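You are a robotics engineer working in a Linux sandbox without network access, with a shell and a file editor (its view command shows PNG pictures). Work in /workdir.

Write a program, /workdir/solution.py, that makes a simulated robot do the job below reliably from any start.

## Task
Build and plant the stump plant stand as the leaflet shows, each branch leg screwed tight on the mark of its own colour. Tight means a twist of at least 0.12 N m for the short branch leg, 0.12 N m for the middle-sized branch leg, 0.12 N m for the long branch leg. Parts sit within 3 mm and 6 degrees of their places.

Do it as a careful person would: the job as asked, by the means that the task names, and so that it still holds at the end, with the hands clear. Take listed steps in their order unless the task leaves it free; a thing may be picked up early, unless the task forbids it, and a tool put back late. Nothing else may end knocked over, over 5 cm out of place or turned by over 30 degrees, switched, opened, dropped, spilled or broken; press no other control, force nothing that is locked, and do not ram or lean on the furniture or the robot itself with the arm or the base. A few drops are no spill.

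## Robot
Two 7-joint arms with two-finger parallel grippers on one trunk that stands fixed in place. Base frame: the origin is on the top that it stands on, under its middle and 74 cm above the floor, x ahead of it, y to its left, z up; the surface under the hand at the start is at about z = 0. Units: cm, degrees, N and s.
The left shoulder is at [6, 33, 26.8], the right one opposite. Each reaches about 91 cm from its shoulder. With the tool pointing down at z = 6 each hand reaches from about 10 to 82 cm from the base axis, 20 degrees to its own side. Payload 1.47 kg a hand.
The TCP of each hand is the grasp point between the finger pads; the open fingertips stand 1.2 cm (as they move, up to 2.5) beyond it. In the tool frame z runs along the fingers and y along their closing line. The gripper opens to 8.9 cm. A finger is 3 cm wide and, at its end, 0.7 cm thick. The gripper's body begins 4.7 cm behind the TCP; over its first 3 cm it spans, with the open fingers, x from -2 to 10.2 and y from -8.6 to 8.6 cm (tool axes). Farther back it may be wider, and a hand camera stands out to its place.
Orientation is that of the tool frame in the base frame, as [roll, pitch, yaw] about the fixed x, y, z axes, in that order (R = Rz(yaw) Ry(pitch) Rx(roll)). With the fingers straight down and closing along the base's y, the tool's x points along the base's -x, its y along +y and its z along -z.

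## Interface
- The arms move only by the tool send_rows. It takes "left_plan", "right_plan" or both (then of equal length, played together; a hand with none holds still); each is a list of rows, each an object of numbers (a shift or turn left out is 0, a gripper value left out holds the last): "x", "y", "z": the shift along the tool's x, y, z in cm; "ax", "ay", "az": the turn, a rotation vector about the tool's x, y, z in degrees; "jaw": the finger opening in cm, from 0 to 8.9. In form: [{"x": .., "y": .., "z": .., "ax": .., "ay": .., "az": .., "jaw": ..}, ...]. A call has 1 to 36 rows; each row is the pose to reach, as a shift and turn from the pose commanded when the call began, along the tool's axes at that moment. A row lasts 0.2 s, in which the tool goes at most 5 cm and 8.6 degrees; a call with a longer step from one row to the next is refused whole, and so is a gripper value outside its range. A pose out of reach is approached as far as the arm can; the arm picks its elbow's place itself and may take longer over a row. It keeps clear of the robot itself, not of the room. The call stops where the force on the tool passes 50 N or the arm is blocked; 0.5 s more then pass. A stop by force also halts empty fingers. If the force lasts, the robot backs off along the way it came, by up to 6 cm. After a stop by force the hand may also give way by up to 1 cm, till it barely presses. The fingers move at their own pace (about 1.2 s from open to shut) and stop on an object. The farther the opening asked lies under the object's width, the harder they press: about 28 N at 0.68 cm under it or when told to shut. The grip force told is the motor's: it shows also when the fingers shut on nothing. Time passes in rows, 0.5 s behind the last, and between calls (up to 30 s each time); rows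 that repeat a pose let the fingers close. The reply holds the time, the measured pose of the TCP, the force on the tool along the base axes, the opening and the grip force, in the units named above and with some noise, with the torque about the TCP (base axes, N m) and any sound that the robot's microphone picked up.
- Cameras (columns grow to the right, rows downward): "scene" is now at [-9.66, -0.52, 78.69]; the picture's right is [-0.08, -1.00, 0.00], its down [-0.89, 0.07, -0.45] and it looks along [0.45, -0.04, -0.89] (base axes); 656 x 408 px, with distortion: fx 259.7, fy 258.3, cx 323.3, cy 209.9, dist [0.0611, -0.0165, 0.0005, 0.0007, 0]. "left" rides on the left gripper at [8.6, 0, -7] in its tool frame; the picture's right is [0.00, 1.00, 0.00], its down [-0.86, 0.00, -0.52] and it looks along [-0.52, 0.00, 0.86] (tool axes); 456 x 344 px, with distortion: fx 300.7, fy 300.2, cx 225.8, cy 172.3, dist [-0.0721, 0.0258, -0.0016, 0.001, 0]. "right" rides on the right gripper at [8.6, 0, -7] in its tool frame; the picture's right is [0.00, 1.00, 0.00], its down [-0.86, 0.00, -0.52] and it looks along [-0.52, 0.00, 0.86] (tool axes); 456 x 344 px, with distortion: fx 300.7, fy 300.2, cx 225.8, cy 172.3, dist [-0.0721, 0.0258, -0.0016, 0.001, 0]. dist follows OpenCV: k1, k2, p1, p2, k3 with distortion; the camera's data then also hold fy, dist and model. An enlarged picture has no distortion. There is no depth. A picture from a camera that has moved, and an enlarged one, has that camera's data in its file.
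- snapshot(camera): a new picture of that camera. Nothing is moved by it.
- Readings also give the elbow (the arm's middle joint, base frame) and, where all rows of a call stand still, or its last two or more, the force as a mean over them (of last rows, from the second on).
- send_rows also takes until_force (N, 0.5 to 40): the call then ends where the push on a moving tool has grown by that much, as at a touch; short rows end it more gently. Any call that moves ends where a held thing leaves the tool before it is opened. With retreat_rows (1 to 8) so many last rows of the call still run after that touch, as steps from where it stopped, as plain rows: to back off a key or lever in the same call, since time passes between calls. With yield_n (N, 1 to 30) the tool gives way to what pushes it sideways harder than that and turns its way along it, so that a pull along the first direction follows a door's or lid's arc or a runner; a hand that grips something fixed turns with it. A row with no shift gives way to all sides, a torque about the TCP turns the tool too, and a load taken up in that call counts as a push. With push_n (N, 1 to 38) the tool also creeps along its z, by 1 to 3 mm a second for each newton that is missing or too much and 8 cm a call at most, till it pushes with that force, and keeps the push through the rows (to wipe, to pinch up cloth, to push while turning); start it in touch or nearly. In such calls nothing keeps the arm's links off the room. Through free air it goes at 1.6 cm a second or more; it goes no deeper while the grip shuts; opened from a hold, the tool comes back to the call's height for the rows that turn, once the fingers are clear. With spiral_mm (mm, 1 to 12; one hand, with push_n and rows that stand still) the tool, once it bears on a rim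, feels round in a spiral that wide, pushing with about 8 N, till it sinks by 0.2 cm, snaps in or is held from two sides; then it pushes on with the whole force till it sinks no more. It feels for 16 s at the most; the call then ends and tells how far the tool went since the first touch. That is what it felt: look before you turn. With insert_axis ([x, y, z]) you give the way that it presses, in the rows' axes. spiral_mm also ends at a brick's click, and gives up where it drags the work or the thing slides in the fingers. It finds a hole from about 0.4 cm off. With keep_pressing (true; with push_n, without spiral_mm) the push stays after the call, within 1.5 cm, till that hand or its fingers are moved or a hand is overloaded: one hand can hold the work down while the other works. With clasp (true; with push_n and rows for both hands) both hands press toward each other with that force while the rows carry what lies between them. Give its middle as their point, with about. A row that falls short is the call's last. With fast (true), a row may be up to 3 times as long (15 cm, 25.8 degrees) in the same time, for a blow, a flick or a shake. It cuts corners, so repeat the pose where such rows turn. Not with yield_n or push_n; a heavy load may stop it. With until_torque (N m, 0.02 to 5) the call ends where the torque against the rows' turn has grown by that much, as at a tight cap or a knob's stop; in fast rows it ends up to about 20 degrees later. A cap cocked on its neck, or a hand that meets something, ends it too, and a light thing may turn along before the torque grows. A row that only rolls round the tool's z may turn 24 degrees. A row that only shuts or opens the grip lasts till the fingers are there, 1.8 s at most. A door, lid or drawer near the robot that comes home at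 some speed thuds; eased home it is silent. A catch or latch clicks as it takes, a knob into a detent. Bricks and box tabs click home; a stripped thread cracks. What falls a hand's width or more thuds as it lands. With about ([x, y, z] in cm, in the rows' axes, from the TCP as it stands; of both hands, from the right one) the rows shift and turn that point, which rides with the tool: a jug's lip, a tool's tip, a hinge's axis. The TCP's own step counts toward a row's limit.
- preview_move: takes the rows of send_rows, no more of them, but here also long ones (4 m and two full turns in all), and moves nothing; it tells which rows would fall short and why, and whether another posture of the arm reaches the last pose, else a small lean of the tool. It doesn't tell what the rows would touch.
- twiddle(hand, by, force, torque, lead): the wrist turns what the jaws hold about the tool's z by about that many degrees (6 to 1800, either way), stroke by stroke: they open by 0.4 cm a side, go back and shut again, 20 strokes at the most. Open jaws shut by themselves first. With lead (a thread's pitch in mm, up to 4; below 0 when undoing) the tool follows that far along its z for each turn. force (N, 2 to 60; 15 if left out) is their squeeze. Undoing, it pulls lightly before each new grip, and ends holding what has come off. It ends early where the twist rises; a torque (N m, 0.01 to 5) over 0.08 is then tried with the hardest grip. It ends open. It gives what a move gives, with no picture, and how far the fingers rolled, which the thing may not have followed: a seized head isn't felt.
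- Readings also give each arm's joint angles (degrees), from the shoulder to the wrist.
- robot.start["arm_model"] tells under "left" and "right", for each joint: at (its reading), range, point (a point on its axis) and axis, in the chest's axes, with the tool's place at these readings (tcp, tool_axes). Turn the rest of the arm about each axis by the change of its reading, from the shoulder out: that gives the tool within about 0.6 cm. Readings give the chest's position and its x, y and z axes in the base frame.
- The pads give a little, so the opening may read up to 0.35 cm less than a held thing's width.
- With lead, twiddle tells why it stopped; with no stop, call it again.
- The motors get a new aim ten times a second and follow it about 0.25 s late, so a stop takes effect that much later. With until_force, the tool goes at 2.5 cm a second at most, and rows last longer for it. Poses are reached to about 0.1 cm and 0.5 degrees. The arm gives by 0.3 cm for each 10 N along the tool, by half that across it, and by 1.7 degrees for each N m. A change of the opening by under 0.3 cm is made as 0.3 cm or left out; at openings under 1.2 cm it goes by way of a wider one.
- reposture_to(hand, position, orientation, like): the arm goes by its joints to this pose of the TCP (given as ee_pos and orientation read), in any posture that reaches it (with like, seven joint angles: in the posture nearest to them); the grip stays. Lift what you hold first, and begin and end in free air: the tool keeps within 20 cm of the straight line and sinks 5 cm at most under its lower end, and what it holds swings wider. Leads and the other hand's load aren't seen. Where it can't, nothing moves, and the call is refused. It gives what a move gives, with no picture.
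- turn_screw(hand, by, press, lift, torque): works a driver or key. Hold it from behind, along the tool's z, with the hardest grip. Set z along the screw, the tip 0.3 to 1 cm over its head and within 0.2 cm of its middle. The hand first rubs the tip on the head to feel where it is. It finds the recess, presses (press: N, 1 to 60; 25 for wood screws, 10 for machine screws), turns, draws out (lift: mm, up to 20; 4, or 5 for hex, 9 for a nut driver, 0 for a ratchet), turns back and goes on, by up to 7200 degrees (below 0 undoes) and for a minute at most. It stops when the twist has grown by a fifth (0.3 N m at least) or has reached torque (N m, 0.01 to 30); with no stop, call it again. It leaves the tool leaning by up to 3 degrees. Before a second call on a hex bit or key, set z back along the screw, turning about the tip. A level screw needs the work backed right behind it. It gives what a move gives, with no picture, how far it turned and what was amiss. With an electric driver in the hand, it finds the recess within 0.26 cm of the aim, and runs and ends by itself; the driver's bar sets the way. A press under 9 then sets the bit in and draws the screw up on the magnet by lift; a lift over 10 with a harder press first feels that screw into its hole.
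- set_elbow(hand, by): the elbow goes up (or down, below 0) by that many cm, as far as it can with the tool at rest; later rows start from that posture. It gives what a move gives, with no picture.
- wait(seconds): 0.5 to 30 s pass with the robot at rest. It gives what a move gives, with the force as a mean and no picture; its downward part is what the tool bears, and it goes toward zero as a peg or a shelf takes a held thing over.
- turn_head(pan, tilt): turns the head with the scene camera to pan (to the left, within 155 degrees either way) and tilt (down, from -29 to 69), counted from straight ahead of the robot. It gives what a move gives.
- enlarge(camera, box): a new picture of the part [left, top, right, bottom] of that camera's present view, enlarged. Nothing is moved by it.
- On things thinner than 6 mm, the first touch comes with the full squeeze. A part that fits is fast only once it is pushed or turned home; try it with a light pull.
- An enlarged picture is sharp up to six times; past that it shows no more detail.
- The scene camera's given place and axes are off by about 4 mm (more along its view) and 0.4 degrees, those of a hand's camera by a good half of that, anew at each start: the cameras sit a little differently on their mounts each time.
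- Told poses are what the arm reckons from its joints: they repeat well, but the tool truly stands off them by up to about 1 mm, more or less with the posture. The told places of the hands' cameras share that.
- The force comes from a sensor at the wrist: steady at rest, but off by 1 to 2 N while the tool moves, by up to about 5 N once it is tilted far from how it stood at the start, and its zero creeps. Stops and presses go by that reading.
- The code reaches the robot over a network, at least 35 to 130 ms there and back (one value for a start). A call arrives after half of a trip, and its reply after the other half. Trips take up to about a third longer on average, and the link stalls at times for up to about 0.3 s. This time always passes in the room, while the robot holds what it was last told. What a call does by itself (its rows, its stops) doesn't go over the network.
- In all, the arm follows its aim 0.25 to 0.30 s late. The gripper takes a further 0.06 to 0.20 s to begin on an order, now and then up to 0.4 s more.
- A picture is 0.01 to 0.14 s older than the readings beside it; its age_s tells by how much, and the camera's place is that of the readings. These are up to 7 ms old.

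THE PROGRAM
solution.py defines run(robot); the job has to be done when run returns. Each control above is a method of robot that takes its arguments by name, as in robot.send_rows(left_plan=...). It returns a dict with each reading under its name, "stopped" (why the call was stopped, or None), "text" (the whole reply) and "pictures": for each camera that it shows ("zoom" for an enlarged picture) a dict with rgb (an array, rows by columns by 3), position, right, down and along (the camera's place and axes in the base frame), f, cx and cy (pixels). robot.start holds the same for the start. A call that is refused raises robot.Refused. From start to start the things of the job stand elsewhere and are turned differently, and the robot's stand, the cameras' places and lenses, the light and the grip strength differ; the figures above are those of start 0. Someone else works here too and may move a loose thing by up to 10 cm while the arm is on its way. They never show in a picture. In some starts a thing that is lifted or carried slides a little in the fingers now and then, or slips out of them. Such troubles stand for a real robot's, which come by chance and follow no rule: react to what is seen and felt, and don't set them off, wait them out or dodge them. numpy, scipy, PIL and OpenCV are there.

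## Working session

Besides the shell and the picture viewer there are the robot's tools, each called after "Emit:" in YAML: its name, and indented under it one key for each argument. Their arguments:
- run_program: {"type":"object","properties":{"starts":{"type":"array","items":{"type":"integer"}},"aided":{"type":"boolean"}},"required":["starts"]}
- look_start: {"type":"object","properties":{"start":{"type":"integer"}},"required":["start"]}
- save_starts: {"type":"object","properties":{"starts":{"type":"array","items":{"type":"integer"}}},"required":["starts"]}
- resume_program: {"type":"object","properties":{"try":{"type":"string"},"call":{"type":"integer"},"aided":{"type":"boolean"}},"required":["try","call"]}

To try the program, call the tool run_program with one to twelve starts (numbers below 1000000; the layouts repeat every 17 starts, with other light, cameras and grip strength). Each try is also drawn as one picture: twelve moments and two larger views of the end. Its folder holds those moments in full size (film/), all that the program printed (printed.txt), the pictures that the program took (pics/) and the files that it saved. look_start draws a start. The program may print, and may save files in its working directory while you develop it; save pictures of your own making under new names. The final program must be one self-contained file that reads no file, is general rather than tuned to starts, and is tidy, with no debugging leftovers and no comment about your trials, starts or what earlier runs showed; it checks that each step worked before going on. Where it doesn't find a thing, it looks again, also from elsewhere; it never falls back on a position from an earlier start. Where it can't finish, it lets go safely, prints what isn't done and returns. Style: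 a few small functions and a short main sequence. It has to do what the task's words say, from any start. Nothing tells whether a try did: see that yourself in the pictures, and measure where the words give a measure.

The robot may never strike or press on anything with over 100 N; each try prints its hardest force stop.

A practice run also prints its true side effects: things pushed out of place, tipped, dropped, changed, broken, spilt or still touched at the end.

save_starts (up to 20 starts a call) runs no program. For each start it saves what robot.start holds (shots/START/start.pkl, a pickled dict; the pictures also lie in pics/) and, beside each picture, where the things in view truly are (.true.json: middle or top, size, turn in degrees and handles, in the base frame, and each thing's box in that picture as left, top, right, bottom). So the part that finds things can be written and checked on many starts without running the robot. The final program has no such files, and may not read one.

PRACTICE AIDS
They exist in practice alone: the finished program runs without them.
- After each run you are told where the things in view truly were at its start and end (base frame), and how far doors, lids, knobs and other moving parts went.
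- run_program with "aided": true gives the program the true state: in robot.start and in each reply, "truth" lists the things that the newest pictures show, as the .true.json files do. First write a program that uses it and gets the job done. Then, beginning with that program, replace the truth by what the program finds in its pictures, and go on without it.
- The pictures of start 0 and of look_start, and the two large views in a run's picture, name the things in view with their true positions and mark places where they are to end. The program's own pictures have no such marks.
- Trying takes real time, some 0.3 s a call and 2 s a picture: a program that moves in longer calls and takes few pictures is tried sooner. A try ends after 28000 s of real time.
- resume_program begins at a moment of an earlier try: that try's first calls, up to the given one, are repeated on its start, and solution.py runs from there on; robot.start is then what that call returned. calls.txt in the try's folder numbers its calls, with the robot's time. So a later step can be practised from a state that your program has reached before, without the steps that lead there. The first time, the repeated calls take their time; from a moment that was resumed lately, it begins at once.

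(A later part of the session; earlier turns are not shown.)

```bash
cd /workdir && cat src/a_head.py src/b_shapes.py && head -c 1500 src/c_colours.py
```

```text
"""Builds and plants the stump plant stand.

Lengths are in cm and angles in degrees; a pose is a 4x4 matrix in the base frame.
"""
import copy
import itertools
from collections import namedtuple

import cv2
import numpy as np
from scipy.optimize import minimize
from scipy.spatial.transform import Rotation

inv = np.linalg.inv
norm = np.linalg.norm


class Setback(Exception):
    """A step did not work and has to be taken again."""


class Changed(Setback):
    """A harmless setback after which the scene is still known."""


# ---------------------------------------------------------------- poses

def frame(position=(0, 0, 0), turn=(0, 0, 0)):
    """The pose with this position and rotation vector."""
    pose = np.eye(4)
    pose[:3, :3] = Rotation.from_rotvec(turn, degrees=True).as_matrix()
    pose[:3, 3] = position
    return pose


def twist(pose):
    """The position and rotation vector of a pose, as six numbers."""
    return np.r_[pose[:3, 3], Rotation.from_matrix(pose[:3, :3]).as_rotvec(degrees=True)]


def spin(angle):
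    return frame(turn=(0, 0, angle))


def lifted(pose, by):
    return frame((0, 0, by)) @ pose


def placed(pose, points):
    return np.asarray(points) @ pose[:3, :3].T + pose[:3, 3]


def heading(vector):
    return np.degrees(np.arctan2(vector[1], vector[0]))


def lean(pose):
    """The angle between a pose's z axis and the vertical."""
    return np.degrees(np.arccos(np.clip(pose[2, 2], -1, 1)))


def apart(one, other):
    """The level distance between two poses."""
    return norm(one[:2, 3] - other[:2, 3])


def hand_pose(position, yaw, tilt=0):
    """Fingers down with the camera on the side of yaw; a tilt above 0 brings the camera lower."""
    return frame(position, (0, 0, yaw)) @ frame(turn=(180, 0, 0)) @ frame(turn=(0, -tilt, 0))


# ---------------------------------------------------------------- the things

SIDES = 32


class Solid:
    """A surface lofted through rings (z, half size, colour up to the next ring), from the foot round to the top."""

    def __init__(self, rings, at=(0, 0), square=False, roll=0):
        angle = np.arange(SIDES) * 2 * np.pi / SIDES
        unit = np.c_[np.cos(angle), np.sin(angle)]
        unit = unit / np.abs(unit).max(1, keepdims=True) if square else unit * 1.003
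        coarse = np.array([np.r_[np.broadcast_to(size, 2), z] for z, size, _ in rings], float)
        step = max(0.5, np.ptp(coarse[:, 2]) / 12)
        cuts = np.ceil(np.abs(np.diff(coarse[:, 2])) / step).clip(1).astype(int)
        fine = np.vstack([np.linspace(a, b, n, endpoint=False) for a, b, n in zip(coarse, coarse[1:], cuts)]
                         + [coarse[-1]])
        self.pose = frame((*at, 0), (roll, 0, 0))
        self.band = np.repeat(np.arange(len(cuts)), cuts)
        self.colours = [colour for _, _, colour in rings[:-1]]
        self.points = np.dstack([fine[:, None, :2] * unit, np.tile(fine[:, 2:], SIDES)])
        rising = np.diff(fine[:, 2]) > 0
        self.floors, self.ceilings = fine[:-1, 2][rising], fine[1:, 2][rising]
        self.halves = np.maximum(fine[:-1, :2], fine[1:, :2])[rising]
        self.corners = self.halves.min(1) * (not square)

    def distance(self, points):
        """How far points in its own frame are from a stack of rounded slabs that encloses it."""
        out = np.abs(points[:, None, :2]) - self.halves + self.corners[:, None]
        side = norm(out.clip(0), axis=2) + out.max(2).clip(None, 0) - self.corners
        over = np.maximum(self.floors - points[:, 2:], points[:, 2:] - self.ceilings)
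        return (np.hypot(side.clip(0), over.clip(0)) + np.maximum(side, over).clip(None, 0)).min(1)


def leg_shape(length, colour):
    return [Solid([(0, 0, 'bark'), (0, 1.15, colour), (0.6, 1.15, colour), (0.6, 1.1, 'bark'),
                   (length, 1.1, 'bark'), (length, 0.48, 'yellow'), (length + 0.85, 0.48, 'yellow'),
                   (length + 1.05, 0.3, 'yellow'), (length + 1.05, 0, None)])]


def pot_shape(colour):
    return [Solid([(0, 0, colour), (0, 1.65, colour), (3.05, 2.1, colour), (3.05, 2.4, colour), (4.1, 2.4, colour),
                   (4.1, 2.05, colour), (0.55, 1.4, 'rough'), (0.55, 0, None)])]


def plant_shape(colour, outline):
    return [Solid([(0, 0, 'black'), (0, 1.3, 'black'), (3.1, 1.83, 'grey')] + [(z, r, colour) for z, r in outline])]


MARKS = {'red': -90, 'yellow': 30, 'blue': 150}
STUDS = {colour: spin(angle) @ frame((5, 0, 5)) for colour, angle in MARKS.items()}
STUMP = [Solid([(0, 8.2, 'rough'), (2, 7.6, 'bark'), (5, 7.15, 'bark'), (5, 6.8, 'wood'), (5, 0, None)])]
STUMP += [Solid([(0, 2, 'rough'), (1.2, 1.9, 'rough'), (3, 0, None)], placed(spin(angle), (8, 0, 0))[:2])
          for angle in range(0, 360, 60)]
STUMP += [Solid([(5.01, 1.4, colour), (5.01, 0.3, 'yellow'), (5.8, 0.3, 'yellow'), (5.8, 0, None)], stud[:2, 3])
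          for colour, stud in STUDS.items()]
STRIP = [Solid([(0, 0, 'wood'), (0, (8.5, 2.5), 'wood'), (1.2, (8.5, 2.5), 'wood'), (1.2, 0, None)], square=True)]
STRIP += [Solid([(1.21, 0.27, 'wood'), (2.1, 0.27, 'wood'), (2.1, 0, None)], (x, 0)) for x in (-6, 0, 6)]

SHAPES = {
    'leaflet': [Solid([(0, (21, 0.1), 'grey'), (30.5, (21, 0.1), None)], (0, -9.65), square=True, roll=-30),
                Solid([(0, (21, 9.5), 'rough'), (0.3, (21, 9.5), 'rough'), (0.3, 0, None)], square=True)],
    'wall': [Solid([(0, (20, 150), 'room'), (150, (20, 150), None)], (-20, 0), square=True)],
    'bench': [Solid([(0, (150, 40), 'room'), (16, (150, 40), 'room'), (16, (150, 25), 'room'), (40, (150, 25), None)],
                    (0, 40), square=True)],
    'post': [Solid([(0, 5.4, 'room'), (5.5, 5.4, 'room'), (9, 4.2, None)]),
             Solid([(8, (9.8, 2.8), 'room'), (12, (9.8, 2.8), None)], (-2.3, 0), square=True)],
    'stump': STUMP,
    'strip': STRIP,
    'slice': [Solid([(0, 0, 'wood'), (0, (3.95, 2.65), 'bark'), (0, (4.2, 2.9), 'bark'), (2, (4.2, 2.9), 'bark'),
                     (2, (3.95, 2.65), 'wood'), (2, 1.85, 'wood'), (1.6, 1.85, 'wood'), (1.6, 0, None)])],
    'saucer': [Solid([(0, 0, 'grey'), (0, 1.7, 'grey'), (0.5, 1.7, 'grey'), (0.5, 2.62, 'grey'),
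                      (1.6, 2.62, 'grey'), (1.6, 2.35, 'grey'), (0.55, 2.35, 'grey'), (0.55, 0, None)])],
    'orange pot': pot_shape('red'),
    'blue pot': pot_shape('blue'),
    'yellow pot': pot_shape('yellow'),
    'rosette': plant_shape('purple', [(3.1, 0.7), (4.3, 1.6), (5.8, 0.6), (5.8, 0)]),
    'barrel cactus': plant_shape('green', [(3.1, 1.0), (3.9, 1.55), (4.7, 1.7), (5.5, 1.5), (6.2, 0.8), (6.4, 0)]),
    'column cactus': plant_shape('teal', [(3.1, 1.15), (7.1, 1.15), (7.7, 0.8), (8, 0)]),
    'long leg': leg_shape(8.25, 'blue'),
    'middle leg': leg_shape(5.65, 'yellow'),
    'short leg': leg_shape(3.05, 'red'),
}


class Thing:
    """A part or a piece of furniture, with the pose of the middle of its foot."""

    def __init__(self, kind, pose, solids=None):
        self.kind, self.pose, self.solids = kind, pose, list(solids or SHAPES[kind])
        self.height = self.solids[0].points[..., 2].max()
        self.trust, self.setbacks = 0, 0

    def at(self, pose):
        return Thing(self.kind, pose, self.solids)

    def lofts(self):
        return [placed(self.pose @ solid.pose, solid.points) for solid in self.solids]

    def points(self):
        return np.vstack(self.lofts()).reshape(-1, 3)

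    def middle(self):
        return placed(self.pose, (0, 0, self.height / 2))

    def radius(self):
        return norm(self.points() - self.middle(), axis=1).max()

    def join(self, other):
        for solid in map(copy.copy, other.solids):
            solid.pose = inv(self.pose) @ other.pose @ solid.pose
            self.solids.append(solid)


def gaps(balls, things):
    """For each set of balls (x, y, z, radius), its least distance from the things, counted up to 4 cm."""
    flat = balls.reshape(-1, 4)
    gap = np.full(len(flat), 4.0)
    for thing in things:
        points = thing.points()
        reach = flat[:, 3:] + 4
        near = np.flatnonzero(((flat[:, :3] > points.min(0) - reach) & (flat[:, :3] < points.max(0) + reach)).all(1))
        for solid in thing.solids if len(near) else ():
            distance = solid.distance(placed(inv(thing.pose @ solid.pose), flat[near, :3]))
            gap[near] = np.minimum(gap[near], distance - flat[near, 3])
    return gap.reshape(balls.shape[:-1]).min(-1)


# The mean tone of each colour, in one or more shades, and the factors that whiten its spread.
COLOURS = [
    ('bark', (-0.79, 0.20, -0.12), (4.6, -5.9, 16.8, -13.9, 7.5, 18.5)),
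    ('bark', (-0.42, 0.27, -0.07), (4.4, 0.9, 27.5, -7.1, 11.1, 15.1)),
    ('black', (-1.29, 0.09, -0.10), (5.3, 0.3, 20.2, -11.7, 0.8, 17.6)),
    ('blue', (-0.42, 0.09, 0.33), (2.4, 8.4, 24.6, 2.1, 15.3, 6.6)),
    ('blue', (0.02, -0.31, 0.68), (6.6, 1.2, 24.5, 1.4, 32.9, 19.2)),
    ('blue', (-0.99, -0.44, 0.48), (4.8, -7.2, 23.5, -11.0, 11.1, 28.5)),
    ('blue', (-0.39, -0.19, 0.26), (4.4, -14.1, 21.2, -13.3, 9.7, 8.2)),
    ('green', (-0.36, -0.21, -0.41), (4.8, 13.9, 20.6, -12.6, -5.3, 8.4)),
    ('grey', (-0.22, 0.10, 0.06), (4.0, 15.7, 40.1, -21.1, 8.7, 27.6)),
    ('grey', (-0.14, 0.08, 0.05), (4.2, 11.8, 25.4, -20.7, -4.2, 25.0)),
    ('grey', (0.49, 0.06, 0.12), (6.3, 8.2, 41.6, -15.3, 16.0, 33.7)),
    ('purple', (-0.27, 0.15, 0.29), (3.8, 17.7, 26.0, -3.4, -11.3, 15.4)),
    ('red', (-0.16, 0.93, 0.00), (5.7, 1.7, 8.6, -7.6, 2.2, 15.3)),
    ('red', (-0.70, 0.63, -0.17), (4.3, 6.1, 23.7, -5.8, 15.4, 15.1)),
    ('red', (-0.32, 0.45, -0.12), (5.1, -10.7, 9.8, -21.1, 2.1, 15.7)),
    ('table', (0.13, -0.03, 0.02), (5.4, 0.3, 37.1, -17.8, 7.7, 37.0)),
    ('table', (0.11, 0.04, 0.00), (5.9, 1.4, 55.4, -14.5, 4.9, 42.6)),
    ('table', (-0.40, -0.03, 0.00), (5.8, -7.4, 38.2, -10.3, 5.9, 40.6)),
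    ('teal', (-0.42, -0.31, 0.02), (5.3, -2.3, 9.5, -26.7, 2.3, 19.4)),
    ('wood', (-0.15, 0
```

```bash
cd /workdir && cat src/c_vision.py src/d_arm.py
```

```text
# ---------------------------------------------------------------- pictures

class Picture:
    """An undistorted picture with its camera's pose and, for each pixel, the odds of each colour."""

    def __init__(self, data, mount=np.eye(4)):
        self.rgb = cv2.GaussianBlur(data['rgb'].astype(np.float32), (0, 0), 0.7)
        self.size = np.array(self.rgb.shape[1::-1])
        axes = Rotation.from_matrix(np.c_[data['right'], data['down'], data['along']])
        self.pose = frame(data['position'], axes.as_rotvec(degrees=True)) @ mount
        self.focus, self.centre = data['f'], np.array([data['cx'], data['cy']])
        self.depth = np.full(self.rgb.shape[:2], np.inf, np.float32)
        self.open = np.isinf(self.depth)
        self.odds = None

    def project(self, points):
        local = placed(inv(self.pose), points)
        return self.focus * local[..., :2] / local[..., 2:].clip(1) + self.centre

    def scale(self, points):
        """Pixels to the cm at these points."""
        return self.focus / placed(inv(self.pose), points)[..., 2].clip(1)

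    def at_height(self, pixels, z):
        slope = (pixels - self.centre) / self.focus
        rays = np.concatenate([slope, np.ones_like(slope[..., :1])], -1) @ self.pose[:3, :3].T
        return self.pose[:3, 3] + rays * (z - self.pose[2, 3]) / rays[..., 2:].clip(None, -0.05)

    def read(self, layer, pixels):
        """The values of a layer at these pixels, 0 outside the picture."""
        x, y = np.moveaxis(np.rint(pixels).astype(int), -1, 0)
        inside = (x >= 0) & (y >= 0) & (x < self.size[0]) & (y < self.size[1])
        return layer[y.clip(0, self.size[1] - 1), x.clip(0, self.size[0] - 1)] * inside

    def hull(self, points):
        return cv2.convexHull(self.project(points).clip(-9000, 9000).astype(np.int32))

    def area(self, points):
        """The mask of what the hull of these points covers."""
        return cv2.fillConvexPoly(np.zeros(self.open.shape, np.uint8), self.hull(points), 1)

    def hide(self, clusters):
        """Leave out what the hulls of these clusters of points cover, and note how far away they are."""
        depths = [placed(inv(self.pose), points)[:, 2].min() for points in clusters]
        for k in np.argsort(depths)[::-1]:
            if depths[k] > 1:
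                cv2.fillConvexPoly(self.depth, self.hull(clusters[k]), depths[k])
        self.open = np.isinf(self.depth)

    def near(self, thing, margin):
        """The part of the picture that shows a thing and a margin round it, open but for what stands in front."""
        pixels, scale = self.project(thing.points()), self.scale(thing.middle())
        low = np.clip(pixels.min(0) - margin * scale - 8, 0, self.size - 2).astype(int)
        high = np.clip(pixels.max(0) + margin * scale + 8, low + 2, self.size).astype(int)
        box, part = np.s_[low[1]:high[1], low[0]:high[0]], copy.copy(self)
        part.rgb, part.depth, part.size, part.centre = self.rgb[box], self.depth[box], high - low, self.centre - low
        part.open = part.depth > self.focus / scale
        part.odds = {colour: layer[box] for colour, layer in self.odds.items()}
        return part

    def sort_colours(self, table_colour):
        tone = tones(self.rgb, table_colour).reshape(-1, 3)
        odds = dict.fromkeys([colour for colour, _, _ in COLOURS], 0)
        for colour, mean, spread in COLOURS:
            whiten = np.zeros((3, 3), np.float32)
            whiten[np.tril_indices(3)] = spread
            off = (tone - np.float32(mean)) @ whiten
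            odds[colour] += np.prod(whiten.diagonal()) * (1 + np.einsum('ij,ij->i', off, off) / 9) ** -6
        total = sum(odds.values()) + 1
        self.odds = {colour: (odds[colour] / total).reshape(self.open.shape) for colour in odds}


def stitch(whole, tiles, zoom):
    """A finer picture from a whole view and enlarged parts of it, each brought to the whole view's exposure."""
    rgb = cv2.resize(whole['rgb'], None, fx=zoom, fy=zoom)
    focus, centre = whole['f'] * zoom, (np.array([whole['cx'], whole['cy']]) + 0.5) * zoom - 0.5
    for tile in tiles:
        ratio = focus / tile['f']
        warp = np.c_[np.eye(2) * ratio, centre - ratio * np.array([tile['cx'], tile['cy']])]
        fine = cv2.warpAffine(tile['rgb'], warp, rgb.shape[1::-1])
        inside = cv2.erode(fine.any(2).astype(np.uint8), np.ones((5, 5))) > 0
        rgb[inside] = (fine[inside] * (rgb[inside].mean(0) / fine[inside].mean(0))).clip(0, 255)
    return dict(whole, rgb=rgb, f=focus, cx=centre[0], cy=centre[1])


def tones(rgb, table_colour):
    """Brightness and two hues, as logarithms against the table's colour."""
    red, green, blue = np.moveaxis(np.log(rgb / np.float32(table_colour) + np.float32(0.1)), -1, 0)
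    return np.stack([(red + green + blue) / 3, red - green, blue - green], -1)


def facing(points, picture):
    """Which faces of a loft are turned towards the camera."""
    onward = np.roll(points, -1, 1)
    normals = np.cross(onward[:-1] - points[1:], onward[1:] - points[:-1])
    return np.einsum('ijk,ijk->ij', normals, picture.pose[:3, 3] - points[:-1]) > 1e-9


def draw(things, picture):
    """Numbers each pixel by the band of the things that it should show; gives the bands' colours too."""
    colours, quads, numbers, heights = ['table'], [], [], []
    for thing in things:
        for solid, points in zip(thing.solids, thing.lofts()):
            row, side = np.nonzero(facing(points, picture))
            corners = row[:, None] + [0, 0, 1, 1], (side[:, None] + [0, 1, 1, 0]) % SIDES
            quads.append(picture.project(points)[corners])
            heights.append(points[..., 2][corners].mean(1))
            numbers.append(solid.band[row] + len(colours))
            colours += solid.colours
    quads, numbers = np.rint(np.vstack(quads).clip(-9000, 9000) * 16).astype(np.int32), np.hstack(numbers).tolist()
    bands = np.zeros(picture.open.shape, np.uint16)
    for k in np.argsort(np.hstack(heights)):
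        cv2.fillConvexPoly(bands, quads[k], numbers[k], shift=4)
    return bands, np.array(colours)


def spread_out(pixels, count):
    return pixels[np.random.default_rng(0).permutation(len(pixels))[:count]]


def match(thing, picture, reach):
    """Slides a thing up to reach to where the picture's colours agree best with it: its score and pose there."""
    middle, picture = thing.middle(), picture.near(thing, reach + 0.5)
    scale = picture.scale(middle)
    bands, colours = draw([thing], picture)
    left, top, width, height = cv2.boundingRect((bands > 0).astype(np.uint8))
    if not set(colours[np.unique(bands)[1:]]) & set(picture.odds):
        return 0, thing.pose
    rim = int(0.5 * scale) + 1
    bands = np.pad(bands[top:top + height, left:left + width], rim)
    around = cv2.dilate(bands, np.ones((2 * rim + 1,) * 2)) * (bands == 0)
    steps = np.linspace(-reach, reach, 2 * int(np.clip(reach / 0.2, 4, 11)) + 1) * scale
    shifts = np.array(list(itertools.product(steps, steps)))
    agree, seen, spill, whole = 0, 0, 0, 0
    for colour in sorted(set(colours[np.unique(bands)[1:]]) & set(picture.odds)):
        inside, outside = (np.argwhere((colours == colour)[layer])[:, ::-1] + (left - rim, top - rim)
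                           for layer in (bands, around))
        weight = np.sqrt(len(inside))
        spots = spread_out(inside, 60) + shifts[:, None]
        free = picture.read(picture.open, spots)
        agree = agree + weight * (picture.read(picture.odds[colour], spots) * free).mean(1)
        seen, whole = seen + weight * free.mean(1), whole + weight
        if len(outside):
            spots = spread_out(outside, 40) + shifts[:, None]
            spilt = picture.read(picture.odds[colour], spots) * picture.read(picture.open, spots)
            spill = spill + spilt.mean(1) * len(outside) / np.count_nonzero(around)
    scores = agree / np.maximum(seen, 0.75 * whole) - 0.5 * spill
    best = np.argmax(scores - 0.01 * norm(shifts, axis=1) / scale)
    return scores[best], frame(picture.at_height(picture.project(middle) + shifts[best], middle[2]) - middle) @ thing.pose


def outline(thing, others, picture):
    """Points on the edges that a thing should show, the edges' normals in the picture, and the colours either side."""
    bands, colours = draw([thing, *others], picture)
    starts, ends, owners, first = [], [], [], 1
    for solid, points in zip(thing.solids, thing.lofts()):
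        front, number = facing(points, picture), solid.band + first
        shown = np.pad(front * number[:, None], ((1, 1), (0, 0)))
        row, side = np.nonzero((shown[:-1] != shown[1:]) & (np.diff(np.r_[0, number, 0]) != 0)[:, None])
        starts.append(points[row, side])
        ends.append(points[row, (side + 1) % SIDES])
        owners.append(np.c_[shown[row, side], shown[row + 1, side]])
        row, side = np.nonzero(front != np.roll(front, 1, 1))
        starts.append(points[row, side])
        ends.append(points[row + 1, side])
        owners.append(np.c_[number[row], number[row]])
        first += len(solid.colours)
    starts, ends, owners = np.vstack(starts), np.vstack(ends), np.vstack(owners)
    points = (starts + ends) / 2
    along = picture.project(ends) - picture.project(starts)
    length = norm(along, axis=1)
    normals = along[:, ::-1] * (1, -1) / length[:, None].clip(1e-6)
    probes = picture.project(points)[:, None] + np.array([-1.6, 1.6])[:, None] * normals[:, None]
    sides = picture.read(bands, probes)
    own = ((sides[:, :, None] == owners[:, None]) & (owners[:, None] > 0)).any((1, 2))
    keep = own & (sides[:, 0] != sides[:, 1]) & picture.read(picture.open, probes).all(1) & (length > 0.3)
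    keep &= (colours[sides] != 'rough').all(1)
    return points[keep], normals[keep], colours[sides[keep]]


def edge_strengths(picture, pixels, normals, colours, offsets):
    """How much each place along each normal looks like the edge between the two colours."""
    lines = pixels[:, None] + offsets[:, None] * normals[:, None]
    strands = [(lines + side * normals[:, None, ::-1] * (1, -1)).astype(np.float32) for side in (-1.2, 0, 1.2)]

    def across(layer):
        return np.mean([cv2.remap(layer, strand, None, cv2.INTER_LINEAR, borderMode=cv2.BORDER_REPLICATE)
                        for strand in strands], 0)

    shade = across(np.sqrt(picture.rgb))
    strength = norm(np.gradient(shade, offsets, axis=1), axis=2)
    change = np.zeros_like(strength)
    for colour in set(colours.flat) & set(picture.odds):
        odds = np.pad(across(picture.odds[colour]), ((0, 0), (4, 4)), 'edge')
        change += (odds[:, 8:] - odds[:, :-8]) * np.diff((colours == colour).astype(int))
    return strength * (0.5 + change.clip(-0.4, 1.5) * 0.7)


Fit = namedtuple('Fit', 'pose share mount')


def fit(thing, others, pictures, slack, axes=np.eye(4), reach=0.35):
    """Lays a thing's outline on the edges in the pictures.

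    The slack holds how far it may be off along and about three axes through its middle and, with six more numbers,
    how far the camera may be off on its mount. The share is that of the outline which found an edge.
    """
    pivot = frame(thing.middle(), twist(axes)[3:])
    pictures = [picture.near(thing, 2 * reach) for picture in pictures]
    slack, moved = np.pad(np.array(slack, float), (0, 12 - len(slack))), np.zeros(12)

    def seeming(by, camera):
        return camera @ inv(camera @ frame(by[6:9], by[9:])) @ pivot @ frame(by[:3], by[3:6]) @ inv(pivot)

    for span in np.array([1, 0.5]) * reach * max(picture.scale(thing.middle()) for picture in pictures):
        span, parts = np.clip(span, 3, 40), []
        offsets = np.arange(-np.ceil(span) - 2, np.ceil(span) + 2.1, 0.5)
        for picture in pictures:
            points, normals, colours = outline(thing.at(seeming(moved, picture.pose) @ thing.pose), others, picture)
            if len(points) > 11:
                pixels = picture.project(points)
                slopes = [((picture.project(placed(seeming(by, picture.pose), points)) - pixels) * normals).sum(1) * 100
                          for by in np.diag(slack) / 100]
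                trust = np.where((colours == 'bark').any(1), 0.6, 1) * min(1, 100 / len(points))
                parts.append((np.transpose(slopes), trust, edge_strengths(picture, pixels, normals, colours, offsets)))
        if not parts:
            return Fit(thing.pose, 0, np.eye(4))
        step, share = snap(*map(np.concatenate, zip(*parts)), offsets, moved / slack.clip(1e-9))
        moved = moved + step * slack
    return Fit(pivot @ frame(moved[:3], moved[3:6]) @ inv(pivot) @ thing.pose, share, frame(moved[6:9], moved[9:]))


def snap(slopes, trust, strength, offsets, spent):
    """The step that draws outline points to the strongest edges near them, first widely and then closely."""
    peaks = strength.clip(0, 1) * (strength >= np.maximum(np.roll(strength, 1, 1), np.roll(strength, -1, 1)))
    step = np.zeros_like(spent)
    for blur in np.geomspace(offsets[-1] - 2, 0.8, 8):
        votes = peaks * np.exp(-0.5 * ((offsets - (slopes @ step)[:, None]) / blur) ** 2)
        near = strength ** 2 * (np.abs(offsets - offsets[votes.argmax(1), None]) < 1.1) + 1e-9
        weighted = slopes.T * trust * votes.max(1).clip(0, 0.5)
        step = np.linalg.solve(weighted @ slopes + np.eye(len(step)), weighted @ (near @ offsets / near.sum(1)) - spent)
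    return step, np.mean(votes.max(1) > 0.08)

# ---------------------------------------------------------------- the arms

# Balls (link, x, y, z, radius) that enclose the right arm when it stands straight up, from its base axis.
ARM_BALLS = np.array([
    (0, 0, 0, 0, 6.6), (0, -6.5, 0, 3.5, 3.5), (0, 0, 0, 6, 5.4), (0, 0, 0, 10.5, 5.4), (0, 0, 0, 15, 5.4),
    (1, 0, 0, 20, 5.5), (1, 0, 1, 26.8, 5.8),
    (2, 0, 8, 26.8, 5.6), (2, 0, 8, 32, 5.4), (2, 0, 6.5, 37, 5.3), (2, 0, 1, 40, 5), (2, 0, 0, 45, 5),
    (3, 1, 1, 50, 5.2), (3, 5.2, -0.5, 56.1, 5.2), (3, 5.2, 4, 55.5, 5),
    (4, 5.2, -6, 56.1, 4.9), (4, 1.5, -6, 61, 4.7), (4, -2, -4.5, 66, 4.7), (4, -2.5, 0, 68, 4.6), (4, -2.5, 0, 73, 4.5),
    (5, -2.5, 0, 78, 4.7), (5, -2.5, 2.5, 84, 4.7), (5, -2.5, -2.5, 84, 4.7), (5, -2.5, 3, 90.3, 4.6),
    (5, -2.5, -3, 90.3, 4.6),
    (6, -6, 0, 90.3, 4.5), (6, -10.1, 0, 88.5, 4.6), (6, -10.1, 0, 94, 4.5)])
# Balls (x, y, z, radius) in the tool frame for the gripper's body and the camera.
BODY_BALLS = np.array(
    [(0.3, y, -7.3, 2.7) for y in (-2.6, 0, 2.6)] + [(0, y, z, 3.9) for y in (-1.5, 1.5) for z in (-11, -16)]
    + [(-3.8, 0, -10, 2.3), (5.5, 0, -10.8, 2.2), (9.1, -1, -8.3, 2.4), (9.1, 1, -8.3, 2.4)])
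BALL = np.array([point / norm(point) for point in itertools.product((-1, -0.4, 0.4, 1), repeat=3)])
POLE_BALLS = np.linspace((0, 0, 11, 2.3), (-13, 0, 68, 2.3), 20)
PARKED = (26, -12, 0, 31, 0, 5)
OPEN = 8.9


def fingertip(width):
    """How far the fingertips stand beyond the TCP."""
    return np.sqrt(30.25 - (width / 2 - 0.9) ** 2) - 3


def finger_balls(width):
    y, z = width / 2, fingertip(width)
    one = [(x, y + 0.35, z - 0.35, 0.35) for x in (-1.25, -0.4, 0.4, 1.25)]
    one += [(x, y + 0.67, z - back, 0.67) for x in (-0.95, 0, 0.95) for back in (1.3, 2.5, 3.7)]
    one += [(0, y + 1.3, z - 5.2, 1.1), (0, y + 2.3, z - 6.5, 1.1), (0, y + 3.3, -5.9, 1.3)]
    return np.vstack([one, np.multiply(one, (1, -1, 1, 1))])


def carried(poses, balls):
    """Balls given in a frame, for each of that frame's poses."""
    centres = balls[:, :3] @ poses[:, :3, :3].transpose(0, 2, 1) + poses[:, None, :3, 3]
    return np.concatenate([centres, np.broadcast_to(balls[:, 3:], (*centres.shape[:2], 1))], 2)


def ball_gaps(balls, others):
    spans = norm(balls[:, :, None, :3] - others[..., None, :, :3], axis=3)
    return (spans - balls[:, :, None, 3] - others[..., None, :, 3]).min((1, 2))


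def skin(balls, margin):
    """Points round these balls."""
    return (balls[:, None, :3] + (balls[:, None, 3:] + margin) * BALL).reshape(-1, 3)


class Arm:
    """The kinematics and the shape of one arm, for many postures at once."""

    def __init__(self, start, side):
        model = start['arm_model'][side]
        chest = np.vstack([np.c_[np.transpose(start['chest axes']), start['chest position']], (0, 0, 0, 1)])
        tool = chest @ frame(model['tcp'], Rotation.from_matrix(np.transpose(model['tool_axes'])).as_rotvec(degrees=True))
        self.low, self.high = np.transpose(model['range']) + np.array([[4], [-4]])
        self.low[3] = 31
        self.base = placed(chest, model['point'][0]) * (1, 1, 0)
        self.mirror = 1 if side == 'right' else -1
        self.screws = np.zeros((7, 4, 4))
        for screw, axis, point in zip(self.screws, model['axis'], placed(chest, model['point'])):
            screw[:3, :3] = np.cross(np.eye(3), chest[:3, :3] @ axis / norm(axis))
            screw[:3, 3] = -screw[:3, :3] @ point
        straighten = self.links(-np.array([model['at']]))[0]
        self.screws = straighten[:7] @ self.screws @ inv(straighten[:7])
        self.tool = straighten[7] @ tool

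    def links(self, joints):
        """How far each link is displaced from the straight posture."""
        angle = np.radians(joints)[..., None, None]
        turns = np.eye(4) + np.sin(angle) * self.screws + (1 - np.cos(angle)) * (self.screws @ self.screws)
        still = np.broadcast_to(np.eye(4), (len(joints), 4, 4))
        return np.stack(list(itertools.accumulate(turns.transpose(1, 0, 2, 3), np.matmul, initial=still)), 1)

    def poses(self, joints):
        return self.links(joints)[:, 7] @ self.tool

    def guesses(self, poses, wrist):
        """Elbow-up joint angles near these tool poses, with the forearm rolled by wrist."""
        joints = np.tile([0., 10, 0, 130, wrist, 40 * np.cos(np.radians(wrist)), 0], (len(poses), 1))
        joints[:, 0] = heading((poses[:, :3, 3] - 22 * poses[:, :3, 2] - self.base).T) * self.mirror
        joints[:, 6] = heading((inv(self.poses(joints)) @ poses)[:, :2, 0].T) * self.mirror
        return joints

    def postures(self, poses, joints):
        """The joint angles for these tool poses that lie nearest to the given ones, and whether they get there."""
        joints = np.array(joints, float)
        for _ in range(25):
            links = self.links(joints)
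            tool = links[:, 7] @ self.tool
            turn = Rotation.from_matrix(poses[:, :3, :3] @ tool[:, :3, :3].transpose(0, 2, 1)).as_rotvec()
            error = np.c_[poses[:, :3, 3] - tool[:, :3, 3], 20 * turn]
            screws = links[:, :7] @ self.screws @ inv(links[:, :7])
            speeds = np.dstack([(screws @ tool[:, None, :, 3:])[..., :3, 0], 20 * screws[..., [2, 0, 1], [1, 2, 0]]])
            step = np.linalg.solve(speeds @ speeds.transpose(0, 2, 1) + np.diag([1, 1, 25, 1, 2, 1, 1]),
                                   speeds @ error[..., None])[..., 0]
            joints += np.degrees(step / (np.abs(step).max(1, keepdims=True) / 0.4).clip(1))
            joints[:, :6] = joints[:, :6].clip(self.low[:6], self.high[:6])
            joints[:, 6] = (joints[:, 6] + 180) % 360 - 180
        return joints, (norm(error, axis=1) < 0.05) & (np.abs(joints[:, 6]) < self.high[6])

    def balls(self, joints, width):
        """Balls round the links, then the gripper's body, then the fingers."""
        links = self.links(joints)
        centres = np.c_[ARM_BALLS[:, 1:4] * (1, self.mirror, 1) + self.base, np.ones(len(ARM_BALLS))]
        arm = (links[:, ARM_BALLS[:, 0].astype(int)] @ centres[..., None])[..., 0]
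        arm[..., 3] = ARM_BALLS[:, 4]
        return np.concatenate([arm, carried(links[:, 7] @ self.tool, np.vstack([BODY_BALLS, finger_balls(width)]))], 1)
```

```bash
cd /workdir && cat src/e_scene.py src/f_robot.py
```

```text
# ---------------------------------------------------------------- what is where

# The kinds that a patch of each colour may belong to, and about how wide that patch is.
PATCHES = [
    ('wood', 3, ['stump', 'strip', 'slice']), ('red', 2, ['orange pot']), ('blue', 2, ['blue pot']),
    ('yellow', 2, ['yellow pot']), ('purple', 1.4, ['rosette']), ('green', 1.4, ['barrel cactus']),
    ('teal', 1.4, ['column cactus']), ('bark', 1.2, ['long leg', 'middle leg', 'short leg']), ('grey', 2.4, ['saucer'])]
# The leans at which a kind may rest, and the yaws that look different while it stands.
LEANS = {'orange pot': [0, 180, 76], 'blue pot': [0, 180, 76], 'yellow pot': [0, 180, 76], 'saucer': [0, 180],
         'rosette': [0, 85], 'barrel cactus': [0, 85], 'column cactus': [0, 80, 99],
         'long leg': [0, 90], 'middle leg': [0, 90], 'short leg': [0, 90]}
YAWS = {'stump': range(0, 360, 15), 'strip': range(0, 180, 15), 'slice': range(0, 180, 20)}
STOCK = {kind: 3 if kind in ('slice', 'saucer') else 1 for _, _, kinds in PATCHES for kind in kinds}
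LIKELY, CERTAIN = 0.3, 0.5


def lying(thing):
    return 45 < lean(thing.pose) < 135


def resting(thing, spot, leaning, yaw):
    """The thing on the table with its middle over a spot."""
    thing = thing.at(spin(yaw) @ frame(turn=(0, leaning, 0)))
    return thing.at(frame((*(spot - thing.middle())[:2], -thing.points()[:, 2].min())) @ thing.pose)


def turned(thing, angle):
    return thing.at(frame(thing.middle()) @ spin(angle) @ frame(-thing.middle()) @ thing.pose)


def best_match(things, picture, reach):
    score, pose = max((match(thing, picture, reach) for thing in things), key=lambda found: found[0])
    return score, things[0].at(pose)


def track(thing, picture, reach):
    """The thing where it shows near its pose, with a trust that colours and edges both have to earn."""
    _, thing = best_match([thing], picture, reach)
    angles = (-14, -7, 0, 7, 14) if lying(thing) or thing.kind in YAWS else (0,)
    score, thing = best_match([turned(thing, angle) for angle in angles], picture, 0.6)
    found = fit(thing, [], [picture], (0.3, 0.3, 0, 0, 0, 4 * (len(angles) > 1)))
    thing.pose, thing.trust = found.pose, score * found.share
    return thing


def recognise(kind, picture, pixel):
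    """The resting thing of a kind that best explains a patch of the picture."""
    model, found = Thing(kind, np.eye(4)), []
    for leaning in LEANS.get(kind, [0]):
        spot = picture.at_height(pixel, resting(model, np.zeros(3), leaning, 0).middle()[2])
        yaws = range(0, 360, 20) if leaning % 180 else YAWS.get(kind, [0])
        score, thing = best_match([resting(model, spot, leaning, yaw) for yaw in yaws], picture, 0.7 * model.radius())
        found.append(track(thing, picture, 1) if score > LIKELY / 2 else thing)
    return max(found, key=lambda thing: thing.trust - ('leg' not in kind) * lean(thing.pose) / 1500)


def patches(picture, colour, width, region):
    """Yields the middles of a colour's patches in a region, which the caller may shrink meanwhile."""
    width = int(width * picture.scale(picture.at_height(picture.size / 2, 0))) + 1
    for _ in range(16):
        heat = cv2.blur(cv2.blur(picture.odds[colour] * picture.open * region, (width, width)), (width, width))
        _, peak, _, pixel = cv2.minMaxLoc(heat)
        if peak < 0.35:
            return
        yield np.array(pixel)
        cv2.circle(region, pixel, width, 0, -1)


def table_outline(pictures):
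    """The pose of the table top's middle and its half sizes."""
    points = []
    for picture in pictures:
        green = cv2.blur(picture.odds['table'] * picture.open, (5, 5)) > 0.5
        _, labels, stats, _ = cv2.connectedComponentsWithStats(cv2.morphologyEx(
            green.astype(np.uint8), cv2.MORPH_OPEN, np.ones((7, 7))))
        points.append(picture.at_height(np.argwhere(labels == 1 + stats[1:, 4].argmax())[:, ::-1], 0))
    centre, size, yaw = cv2.minAreaRect(np.vstack(points)[:, :2].astype(np.float32))
    return frame((*centre, 0), (0, 0, yaw)), np.array(size) / 2



def find_leaflet(picture, region):
    """The leaflet, placed so that its front covers the most paper and the least else."""
    paper = cv2.morphologyEx(picture.odds['grey'], cv2.MORPH_CLOSE, np.ones((9, 9)))
    worth = (paper - 0.5) * picture.open
    pixel = np.array(cv2.minMaxLoc(cv2.blur(worth * region, (45, 45)))[3])
    spot, front = picture.at_height(pixel, 13), Thing('leaflet', np.eye(4)).lofts()[0][[0, -1], 4::8]
    front = front.reshape(-1, 3)

    def loss(place):
        return -(worth * picture.area(placed(frame((*place[:2], 0), (0, 0, place[2])), front))).sum()

    away = heading(spot - picture.pose[:3, 3]) - 90
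    starts = [np.r_[placed(spin(yaw), (0, 2, 0))[:2] + spot[:2], yaw] for yaw in away + np.arange(-90, 91, 45)]
    best = min((minimize(loss, start, method='Nelder-Mead',
                         options={'initial_simplex': start + np.diag([6, 6, 15, 0])[:, :3], 'xatol': 0.3, 'fatol': 20})
                for start in starts), key=lambda result: result.fun)
    leaflet = Thing('leaflet', frame((*best.x[:2], 0), (0, 0, best.x[2])))
    return leaflet.at(fit(leaflet, [], [picture], (1, 1, 0, 0, 0, 3), reach=1.5).pose)


class Scene:
    """The table, the furniture, the loose things and the stand, as last seen."""

    def __init__(self):
        self.furniture, self.loose = [Thing('post', np.eye(4))], []
        self.table, self.half = frame((28, 0, 0)), np.array([18, 25])
        self.stump, self.mounted, self.unseen = None, {}, np.zeros((0, 3))

    def furnish(self, pictures):
        """Find the table and the leaflet, and keep the room beyond the table's end and back out of bounds."""
        table, half = table_outline(pictures)
        self.table, self.half = table, half
        leaflet = find_leaflet(pictures[-1], pictures[-1].area(self.corners(6)))
        quarters = round(heading((inv(table) @ leaflet.pose)[:, 0]) / 90)
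        self.table, self.half = table @ spin(90 * quarters), np.roll(half, quarters)
        self.furniture += [leaflet, Thing('wall', self.table @ frame((-self.half[0], 0, 0))),
                           Thing('bench', self.table @ frame((0, self.half[1], 0)))]

    def corners(self, height, inset=0):
        return placed(self.table, np.array(list(itertools.product((-1, 1), (-1, 1), (0, 1)))) * (*self.half - inset, height))

    def inland(self, points):
        """How far points are from the table's edge."""
        return (self.half - np.abs(placed(inv(self.table), points)[..., :2])).min(-1)

    def stand(self):
        stand = self.stump.at(self.stump.pose)
        for part in self.mounted.values():
            stand.join(part.at(stand.pose @ part.pose))
        return stand

    def things(self, but=None):
        return [thing for thing in self.loose if thing is not but] + ([self.stand()] if self.stump else [])

    def count(self, kind):
        return sum(thing.kind == kind for thing in [*self.things(), *self.mounted.values()])

    def settle(self, thing, picture):
        """Slide a thing along the line of sight until it rests on the table or on what lies under it."""
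        middle = thing.middle()
        sunk = middle[2] - thing.points()[:, 2].min()
        bases = [base for base in self.things() if base.kind in YAWS and thing.kind not in YAWS]
        for base in sorted(bases, key=lambda base: -base.height) + [None]:
            spot = picture.at_height(picture.project(middle), sunk + (base.height if base else 0))
            if not base or base.solids[0].distance(placed(inv(base.pose), [(*spot[:2], base.height)]))[0] <= 0.01:
                thing.pose = frame(spot - middle) @ thing.pose
                return thing

    def table_colour(self, picture):
        """The middle colour of the table where it should be bare, or None if too little of it shows."""
        pixels = np.mgrid[4:picture.size[0]:8, 4:picture.size[1]:8].reshape(2, -1).T
        bare = picture.open.copy()
        for thing in self.things():
            bare[picture.area(thing.points()) > 0] = False
        pixels = pixels[picture.read(bare, pixels) & (self.inland(picture.at_height(pixels, 0)) > 1)]
        return np.median(picture.rgb[pixels[:, 1], pixels[:, 0]], 0) if len(pixels) > 100 else None

    def review(self, picture):
        """Follow the known loose things that a picture shows, and forget those in whose place it shows bare table."""
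        for thing in list(self.loose):
            part = picture.near(thing, 0)
            if part.read(part.open, part.project(thing.points())).mean() > 0.7:
                seen = track(thing, picture, 1.5)
                if seen.trust > max(LIKELY, min(thing.trust, CERTAIN) - 0.1):
                    thing.pose, thing.trust = seen.pose, seen.trust
                elif part.odds['table'][draw([thing], part)[0] > 0].mean() > 0.55 or thing.trust < CERTAIN:
                    self.loose.remove(thing)

    def doubt_everything(self):
        spots = placed(self.table, np.mgrid[-100:100:3, -100:100:3, :1].reshape(3, -1).T)
        self.unseen = spots[self.inland(spots) > 2]

    def tick_off(self, picture):
        """Strike the spots of the table that a picture shows in full from those still to be looked at."""
        shown = cv2.erode(picture.open.astype(np.uint8), np.ones((25, 25)), borderValue=0)
        if self.stump:
            shown[picture.area(self.stand().points()) > 0] = 0
        self.unseen = self.unseen[(picture.read(shown, picture.project(self.unseen)) == 0)
                                  | (picture.scale(self.unseen) < 5)]

    def unexplained(self, picture, colour):
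        """Where on the table no known thing accounts for this colour."""
        region = picture.area(self.corners(0, 2.5) if colour == 'bark' else self.corners(5, 2))
        for thing in self.things():
            explain(region, picture, thing, colour)
        return region

    def discover(self, picture):
        """Take in the things that a picture shows and that are not known yet."""
        for colour, width, kinds in PATCHES:
            region = self.unexplained(picture, colour)
            for pixel in patches(picture, colour, width, region):
                thing = max((recognise(kind, picture, pixel) for kind in kinds), key=lambda thing: thing.trust)
                if thing.trust > (LIKELY if self.count(thing.kind) < STOCK[thing.kind] else CERTAIN):
                    explain(region, picture, thing, colour)
                    self.admit(self.settle(thing, picture))

    def admit(self, thing):
        if thing.kind == 'stump':
            self.stump = thing
        elif all(norm(thing.middle() - other.middle()) > 1.8 for other in self.loose):
            self.loose.append(thing)


def explain(region, picture, thing, colour):
    """Take what a thing covers out of a region, but for flat wood, on which other things may lie."""
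    bands, colours = draw([thing], picture)
    covered = (bands > 0) & ((colours != 'wood')[bands] | (colour == 'wood') | (thing.kind == 'slice'))
    rim = int(0.8 * picture.scale(thing.middle())) | 1
    region[cv2.dilate(covered.astype(np.uint8), np.ones((rim, rim))) > 0] = 0


# ---------------------------------------------------------------- the robot

ROW = ('x', 'y', 'z', 'ax', 'ay', 'az')
FIXED_BALLS, HAND_BALLS = 7, len(ARM_BALLS)
Plan = namedtuple('Plan', 'cost hand joints poses')


class Cell:
    """The robot in its scene, and its cameras."""

    def __init__(self, robot):
        self.robot, self.readings, self.scene = robot, dict(robot.start), Scene()
        self.hands = [Hand(self, side) for side in ('left', 'right')]
        self.table_colours = {}

    def call(self, control, **arguments):
        reply = getattr(self.robot, control)(**arguments)
        self.readings.update(reply)
        return reply

    def shoot(self, camera, box=None):
        height, width, _ = self.robot.start['pictures'][camera]['rgb'].shape
        box = np.multiply((0, 0, 1, 1) if box is None else box, (width, height, width, height))
        return self.call('enlarge', camera=camera, box=box.tolist())['pictures']['zoom']

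    def develop(self, camera, data, mount=np.eye(4)):
        """The picture with the robot and the furniture left out and its colours sorted."""
        picture, clusters = Picture(data, mount), [skin(pair, 0.8) for pair in POLE_BALLS.reshape(-1, 2, 4)]
        for hand in self.hands:
            clusters += hand.clusters(hand.side == camera)
        for thing in self.scene.furniture[:2]:
            for points in thing.lofts():
                clusters += [np.roll(points[row:row + 2], -side, 1)[:, :3].reshape(-1, 3)
                             for row in range(len(points) - 1) for side in range(0, SIDES, 2)]
        picture.hide(clusters)
        colour = self.scene.table_colour(picture)
        if colour is not None:
            self.table_colours[camera] = colour
        picture.sort_colours(self.table_colours.get(camera, np.median(picture.rgb, (0, 1))))
        return picture

    def overview(self, pan):
        self.call('turn_head', pan=pan, tilt=63)
        return self.develop('scene', self.shoot('scene'))

    def close_overview(self):
        """The head's view, with the parts of it that hold the table enlarged."""
        whole = self.shoot('scene')
        picture = Picture(whole)
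        spots = picture.project(self.scene.unseen) / picture.size
        boxes = [np.array([x, y, x + 0.35, y + 0.35]) for x in (0, 0.325, 0.65) for y in (0, 0.325, 0.65)]
        tiles = [self.shoot('scene', box) for box in boxes if ((spots > box[:2]) & (spots < box[2:])).all(1).sum() > 8]
        return self.develop('scene', stitch(whole, tiles, 3))


class Hand:
    """One arm: its readings, its moves, and the plans that keep it clear of everything."""

    def __init__(self, cell, side):
        self.cell, self.scene, self.side, self.arm = cell, cell.scene, side, Arm(cell.robot.start, side)
        self.camera = inv(self.pose) @ Picture(cell.robot.start['pictures'][side]).pose
        self.mount, self.calibrated, self.parked, self.held = np.eye(4), False, False, None

    def reading(self, name):
        return np.array(self.cell.readings[f'{self.side}_{name}'], float)

    @property
    def pose(self):
        turn = Rotation.from_euler('xyz', self.reading('orientation'), degrees=True)
        return frame(self.reading('ee_pos'), turn.as_rotvec(degrees=True))

    @property
    def joints(self):
        return self.reading('joint angles')

    @property
    def width(self):
        return float(self.reading('grip_width'))

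    @property
    def other(self):
        return next(hand for hand in self.cell.hands if hand is not self)

    def balls(self):
        return self.arm.balls(self.joints[None], self.width)[0]

    def clusters(self, own_camera):
        """Clusters of points whose hulls cover the arm in a picture."""
        balls = self.balls()
        if not own_camera:
            return [skin(pair, 0.8) for pair in np.stack([balls[:-1], balls[1:]], 1)]
        fingers = carried(self.pose[None], finger_balls(self.width)).reshape(2, -1, 4)
        return ([skin(balls[k:k + 2], 0.5) for k in range(HAND_BALLS - 6)]
                + [skin(part, 0.1) for finger in fingers for part in (finger[:13], finger[10:15], finger[14:])])

    def look(self):
        return self.cell.develop(self.side, self.cell.shoot(self.side), self.mount)

    def act(self, control, **arguments):
        """Make one call that moves the arm; tells whether it ended at a touch or twist that was asked for."""
        self.parked = False
        stop = self.cell.call(control, **arguments)['stopped'] or ''
        if self.held and ('left the tool' in stop or self.width < GRIPS[self.held.kind].width - 1):
            kind, self.held = self.held.kind, None
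            raise Setback(f'the {kind} slipped out of the fingers')
        if stop and 'asked' not in stop:
            raise Setback(stop)
        return bool(stop)

    def send(self, rows, **options):
        return self.act('send_rows', **{self.side + '_plan': rows}, **options)

    def move(self, goal, step=4, jaw=None, **options):
        """Go straight to a pose; tells whether a touch ended the move."""
        shift = twist(inv(self.pose) @ goal)
        count = int(max(norm(shift[:3]) / step, norm(shift[3:]) / 8)) + 1
        rows = [dict(zip(ROW, (shift * k / count).tolist()), **({} if jaw is None else {'jaw': jaw}))
                for k in range(1, count + 1)]
        return self.send(rows[:36], **options) or count > 36 and self.move(goal, step, jaw, **options)

    def centre(self, goal):
        """Go to a pose and take out what the joints' friction leaves over."""
        for _ in range(3):
            self.move(goal, 2)
            if apart(self.pose, goal) < 0.04:
                return

    def grip(self, width):
        self.send([{'jaw': width}])

    def let_go(self):
        self.held = None
        self.grip(min(self.width + PLAY, OPEN))

    def clearance(self, joints, width, things, working=False):
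        """The least gap to anything for each posture; while working, fingers and load may come down to the table."""
        balls = self.arm.balls(joints, width)
        balls[:, :HAND_BALLS, 3] += 0.8
        lowest = (balls[..., 2] - balls[..., 3])[:, FIXED_BALLS:HAND_BALLS + len(BODY_BALLS) if working else None].min(1)
        own = ball_gaps(balls[:, HAND_BALLS - 6:], balls[:, :FIXED_BALLS + 5])
        balls = balls[:, FIXED_BALLS:]
        if self.held and not working:
            load = carried(self.arm.poses(joints), np.pad(self.held.points()[::4], ((0, 0), (0, 1))))
            balls, lowest = np.concatenate([balls, load], 1), np.minimum(lowest, load[..., 2].min(1))
        others = ball_gaps(balls, np.vstack([self.other.balls()[:FIXED_BALLS + 7 if self.other.parked else None],
                                             POLE_BALLS]))
        return np.min([lowest, own, others, gaps(balls, things + self.scene.furniture)], 0)

    def plan(self, approaches, costs, width, things, least=0.15):
        """The cheapest of several approaches, each a row of poses from a free hover down to the work, or None."""
        approaches, costs = np.tile(approaches, (4, 1, 1, 1)), np.tile(np.broadcast_to(costs, len(approaches)), 4)
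        work = approaches[:len(costs) // 4, -1]
        present = np.tile(self.joints, (len(work), 1))
        joints = np.vstack([self.arm.guesses(work, wrist) for wrist in (0, 150, -150)] + [present])
        alive, gap = np.arange(len(costs)), np.full(len(costs), 4.0)
        for stage in reversed(range(approaches.shape[1])):
            joints, reached = self.arm.postures(approaches[alive, stage], joints)
            alive, joints = alive[reached], joints[reached]
            if len(alive):
                found = self.clearance(joints, width, things, working=stage > 0) - 0.6 * (stage == 0)
                gap[alive] = np.minimum(gap[alive], found)
                alive, joints = alive[found > least], joints[found > least]
            if not len(alive):
                return None
        strain = (1 - np.minimum(joints - self.arm.low, self.arm.high - joints) / 15).clip(0).sum(1)
        costs = (costs[alive] + 2 / (0.3 + gap[alive].clip(0)) + strain + np.abs(joints[:, [2, 4]]).sum(1) / 100
                 + np.abs(joints - self.joints) @ (1, 1, 1, 1, 1, 1, 0.5) / 400)
        best = costs.argmin()
        return Plan(costs[best], self, joints[best], approaches[alive[best]])

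    def detours(self, joints):
        """Postures higher up from which the arm swings more freely."""
        raised, reached = self.arm.postures(np.array([lifted(self.arm.poses(joints[None])[0], by) for by in (9, 20)]),
                                            [joints] * 2)
        upright = [np.r_[joints[0] + joints[2], -12, 0, elbow, 0, elbow - 10, joints[6]] for elbow in (100, 50)]
        return [[]] + [[via] for via in [*raised[reached], *upright]] + [[via, upright[1]] for via in raised[reached]]

    def route(self, goal):
        """The shortest chain of postures to a goal that stays clear, and over the table with a load."""
        things, known = self.scene.things(), {}
        least = min(1.5, *self.clearance(np.array([self.joints, goal]), self.width, things) - 0.1)

        def clear(start, end):
            key = start.tobytes() + end.tobytes()
            if key not in known:
                path = np.linspace(start, end, int(np.abs(end - start) @ (4, 4, 3, 3, 2, 2, 1) / 16) + 3)
                inland = self.scene.inland(self.arm.poses(path)[:, :3, 3])
                known[key] = self.clearance(path, self.width, things).min() > least, inland.min() > 0 or not self.held
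            return known[key]

        chains = [np.array([self.joints, *out, *back[::-1], goal])
                  for out in self.detours(self.joints) for back in self.detours(goal)]
        chains.sort(key=lambda chain: np.abs(np.diff(chain[:, :6], axis=0)).sum() + 30 * len(chain))
        for demands in (2, 1):
            for chain in chains:
                if all(all(clear(start, end)[:demands]) for start, end in zip(chain, chain[1:])):
                    return chain
        raise Setback(f'the {self.side} arm has no clear way')

    def swing(self, start, end):
        """Go from one posture to the next by the joints, or along the same path in rows if that is refused."""
        pose = self.arm.poses(end[None])[0]
        angles = Rotation.from_matrix(pose[:3, :3]).as_euler('xyz', degrees=True)
        try:
            self.act('reposture_to', hand=self.side, position=pose[:3, 3].tolist(), orientation=angles.tolist(),
                     like=end.tolist())
        except self.cell.robot.Refused:
            for pose in self.arm.poses(np.linspace(start, end, 4)[1:]):
                self.move(pose)

    def follow(self, goal):
        chain = self.route(np.array(goal, float))
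        for start, end in zip(chain, chain[1:]):
            stages = np.linspace(start, end, int(np.abs(end - start)[:6].max() / 60) + 2)
            for stage, onward in zip(stages, stages[1:]):
                self.swing(stage, onward)

    def park(self):
        if not self.parked:
            self.follow(np.r_[PARKED, self.joints[6]])
            self.parked = True

    def travel(self, plan):
        self.other.park()
        self.follow(plan.joints)
        self.move(plan.poses[0]) if norm(twist(inv(self.pose) @ plan.poses[0]) / (1, 1, 1, 4, 4, 4)) > 0.6 else None

    def plan_view(self, target, distance, yaws, tilts):
        """A plan that puts a point in the middle of the hand's picture with nothing in between."""
        aim = frame(-placed(self.camera, (0, 0, distance)))
        poses = np.array([hand_pose(target, yaw, tilt) @ aim for yaw in yaws for tilt in tilts])
        sight = carried(poses @ self.camera, np.linspace((0, 0, 5, 1), (0, 0, distance - 3, 1), 12))
        posts = np.vstack([hand.balls()[:FIXED_BALLS] for hand in self.cell.hands] + [POLE_BALLS])
        free = np.minimum(gaps(sight, self.scene.furniture), ball_gaps(sight, posts)).clip(None, 4)
        return self.plan(poses[:, None], np.where(free > 0, 4 - free, 50), self.width, self.scene.things(), least=1.5)
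```

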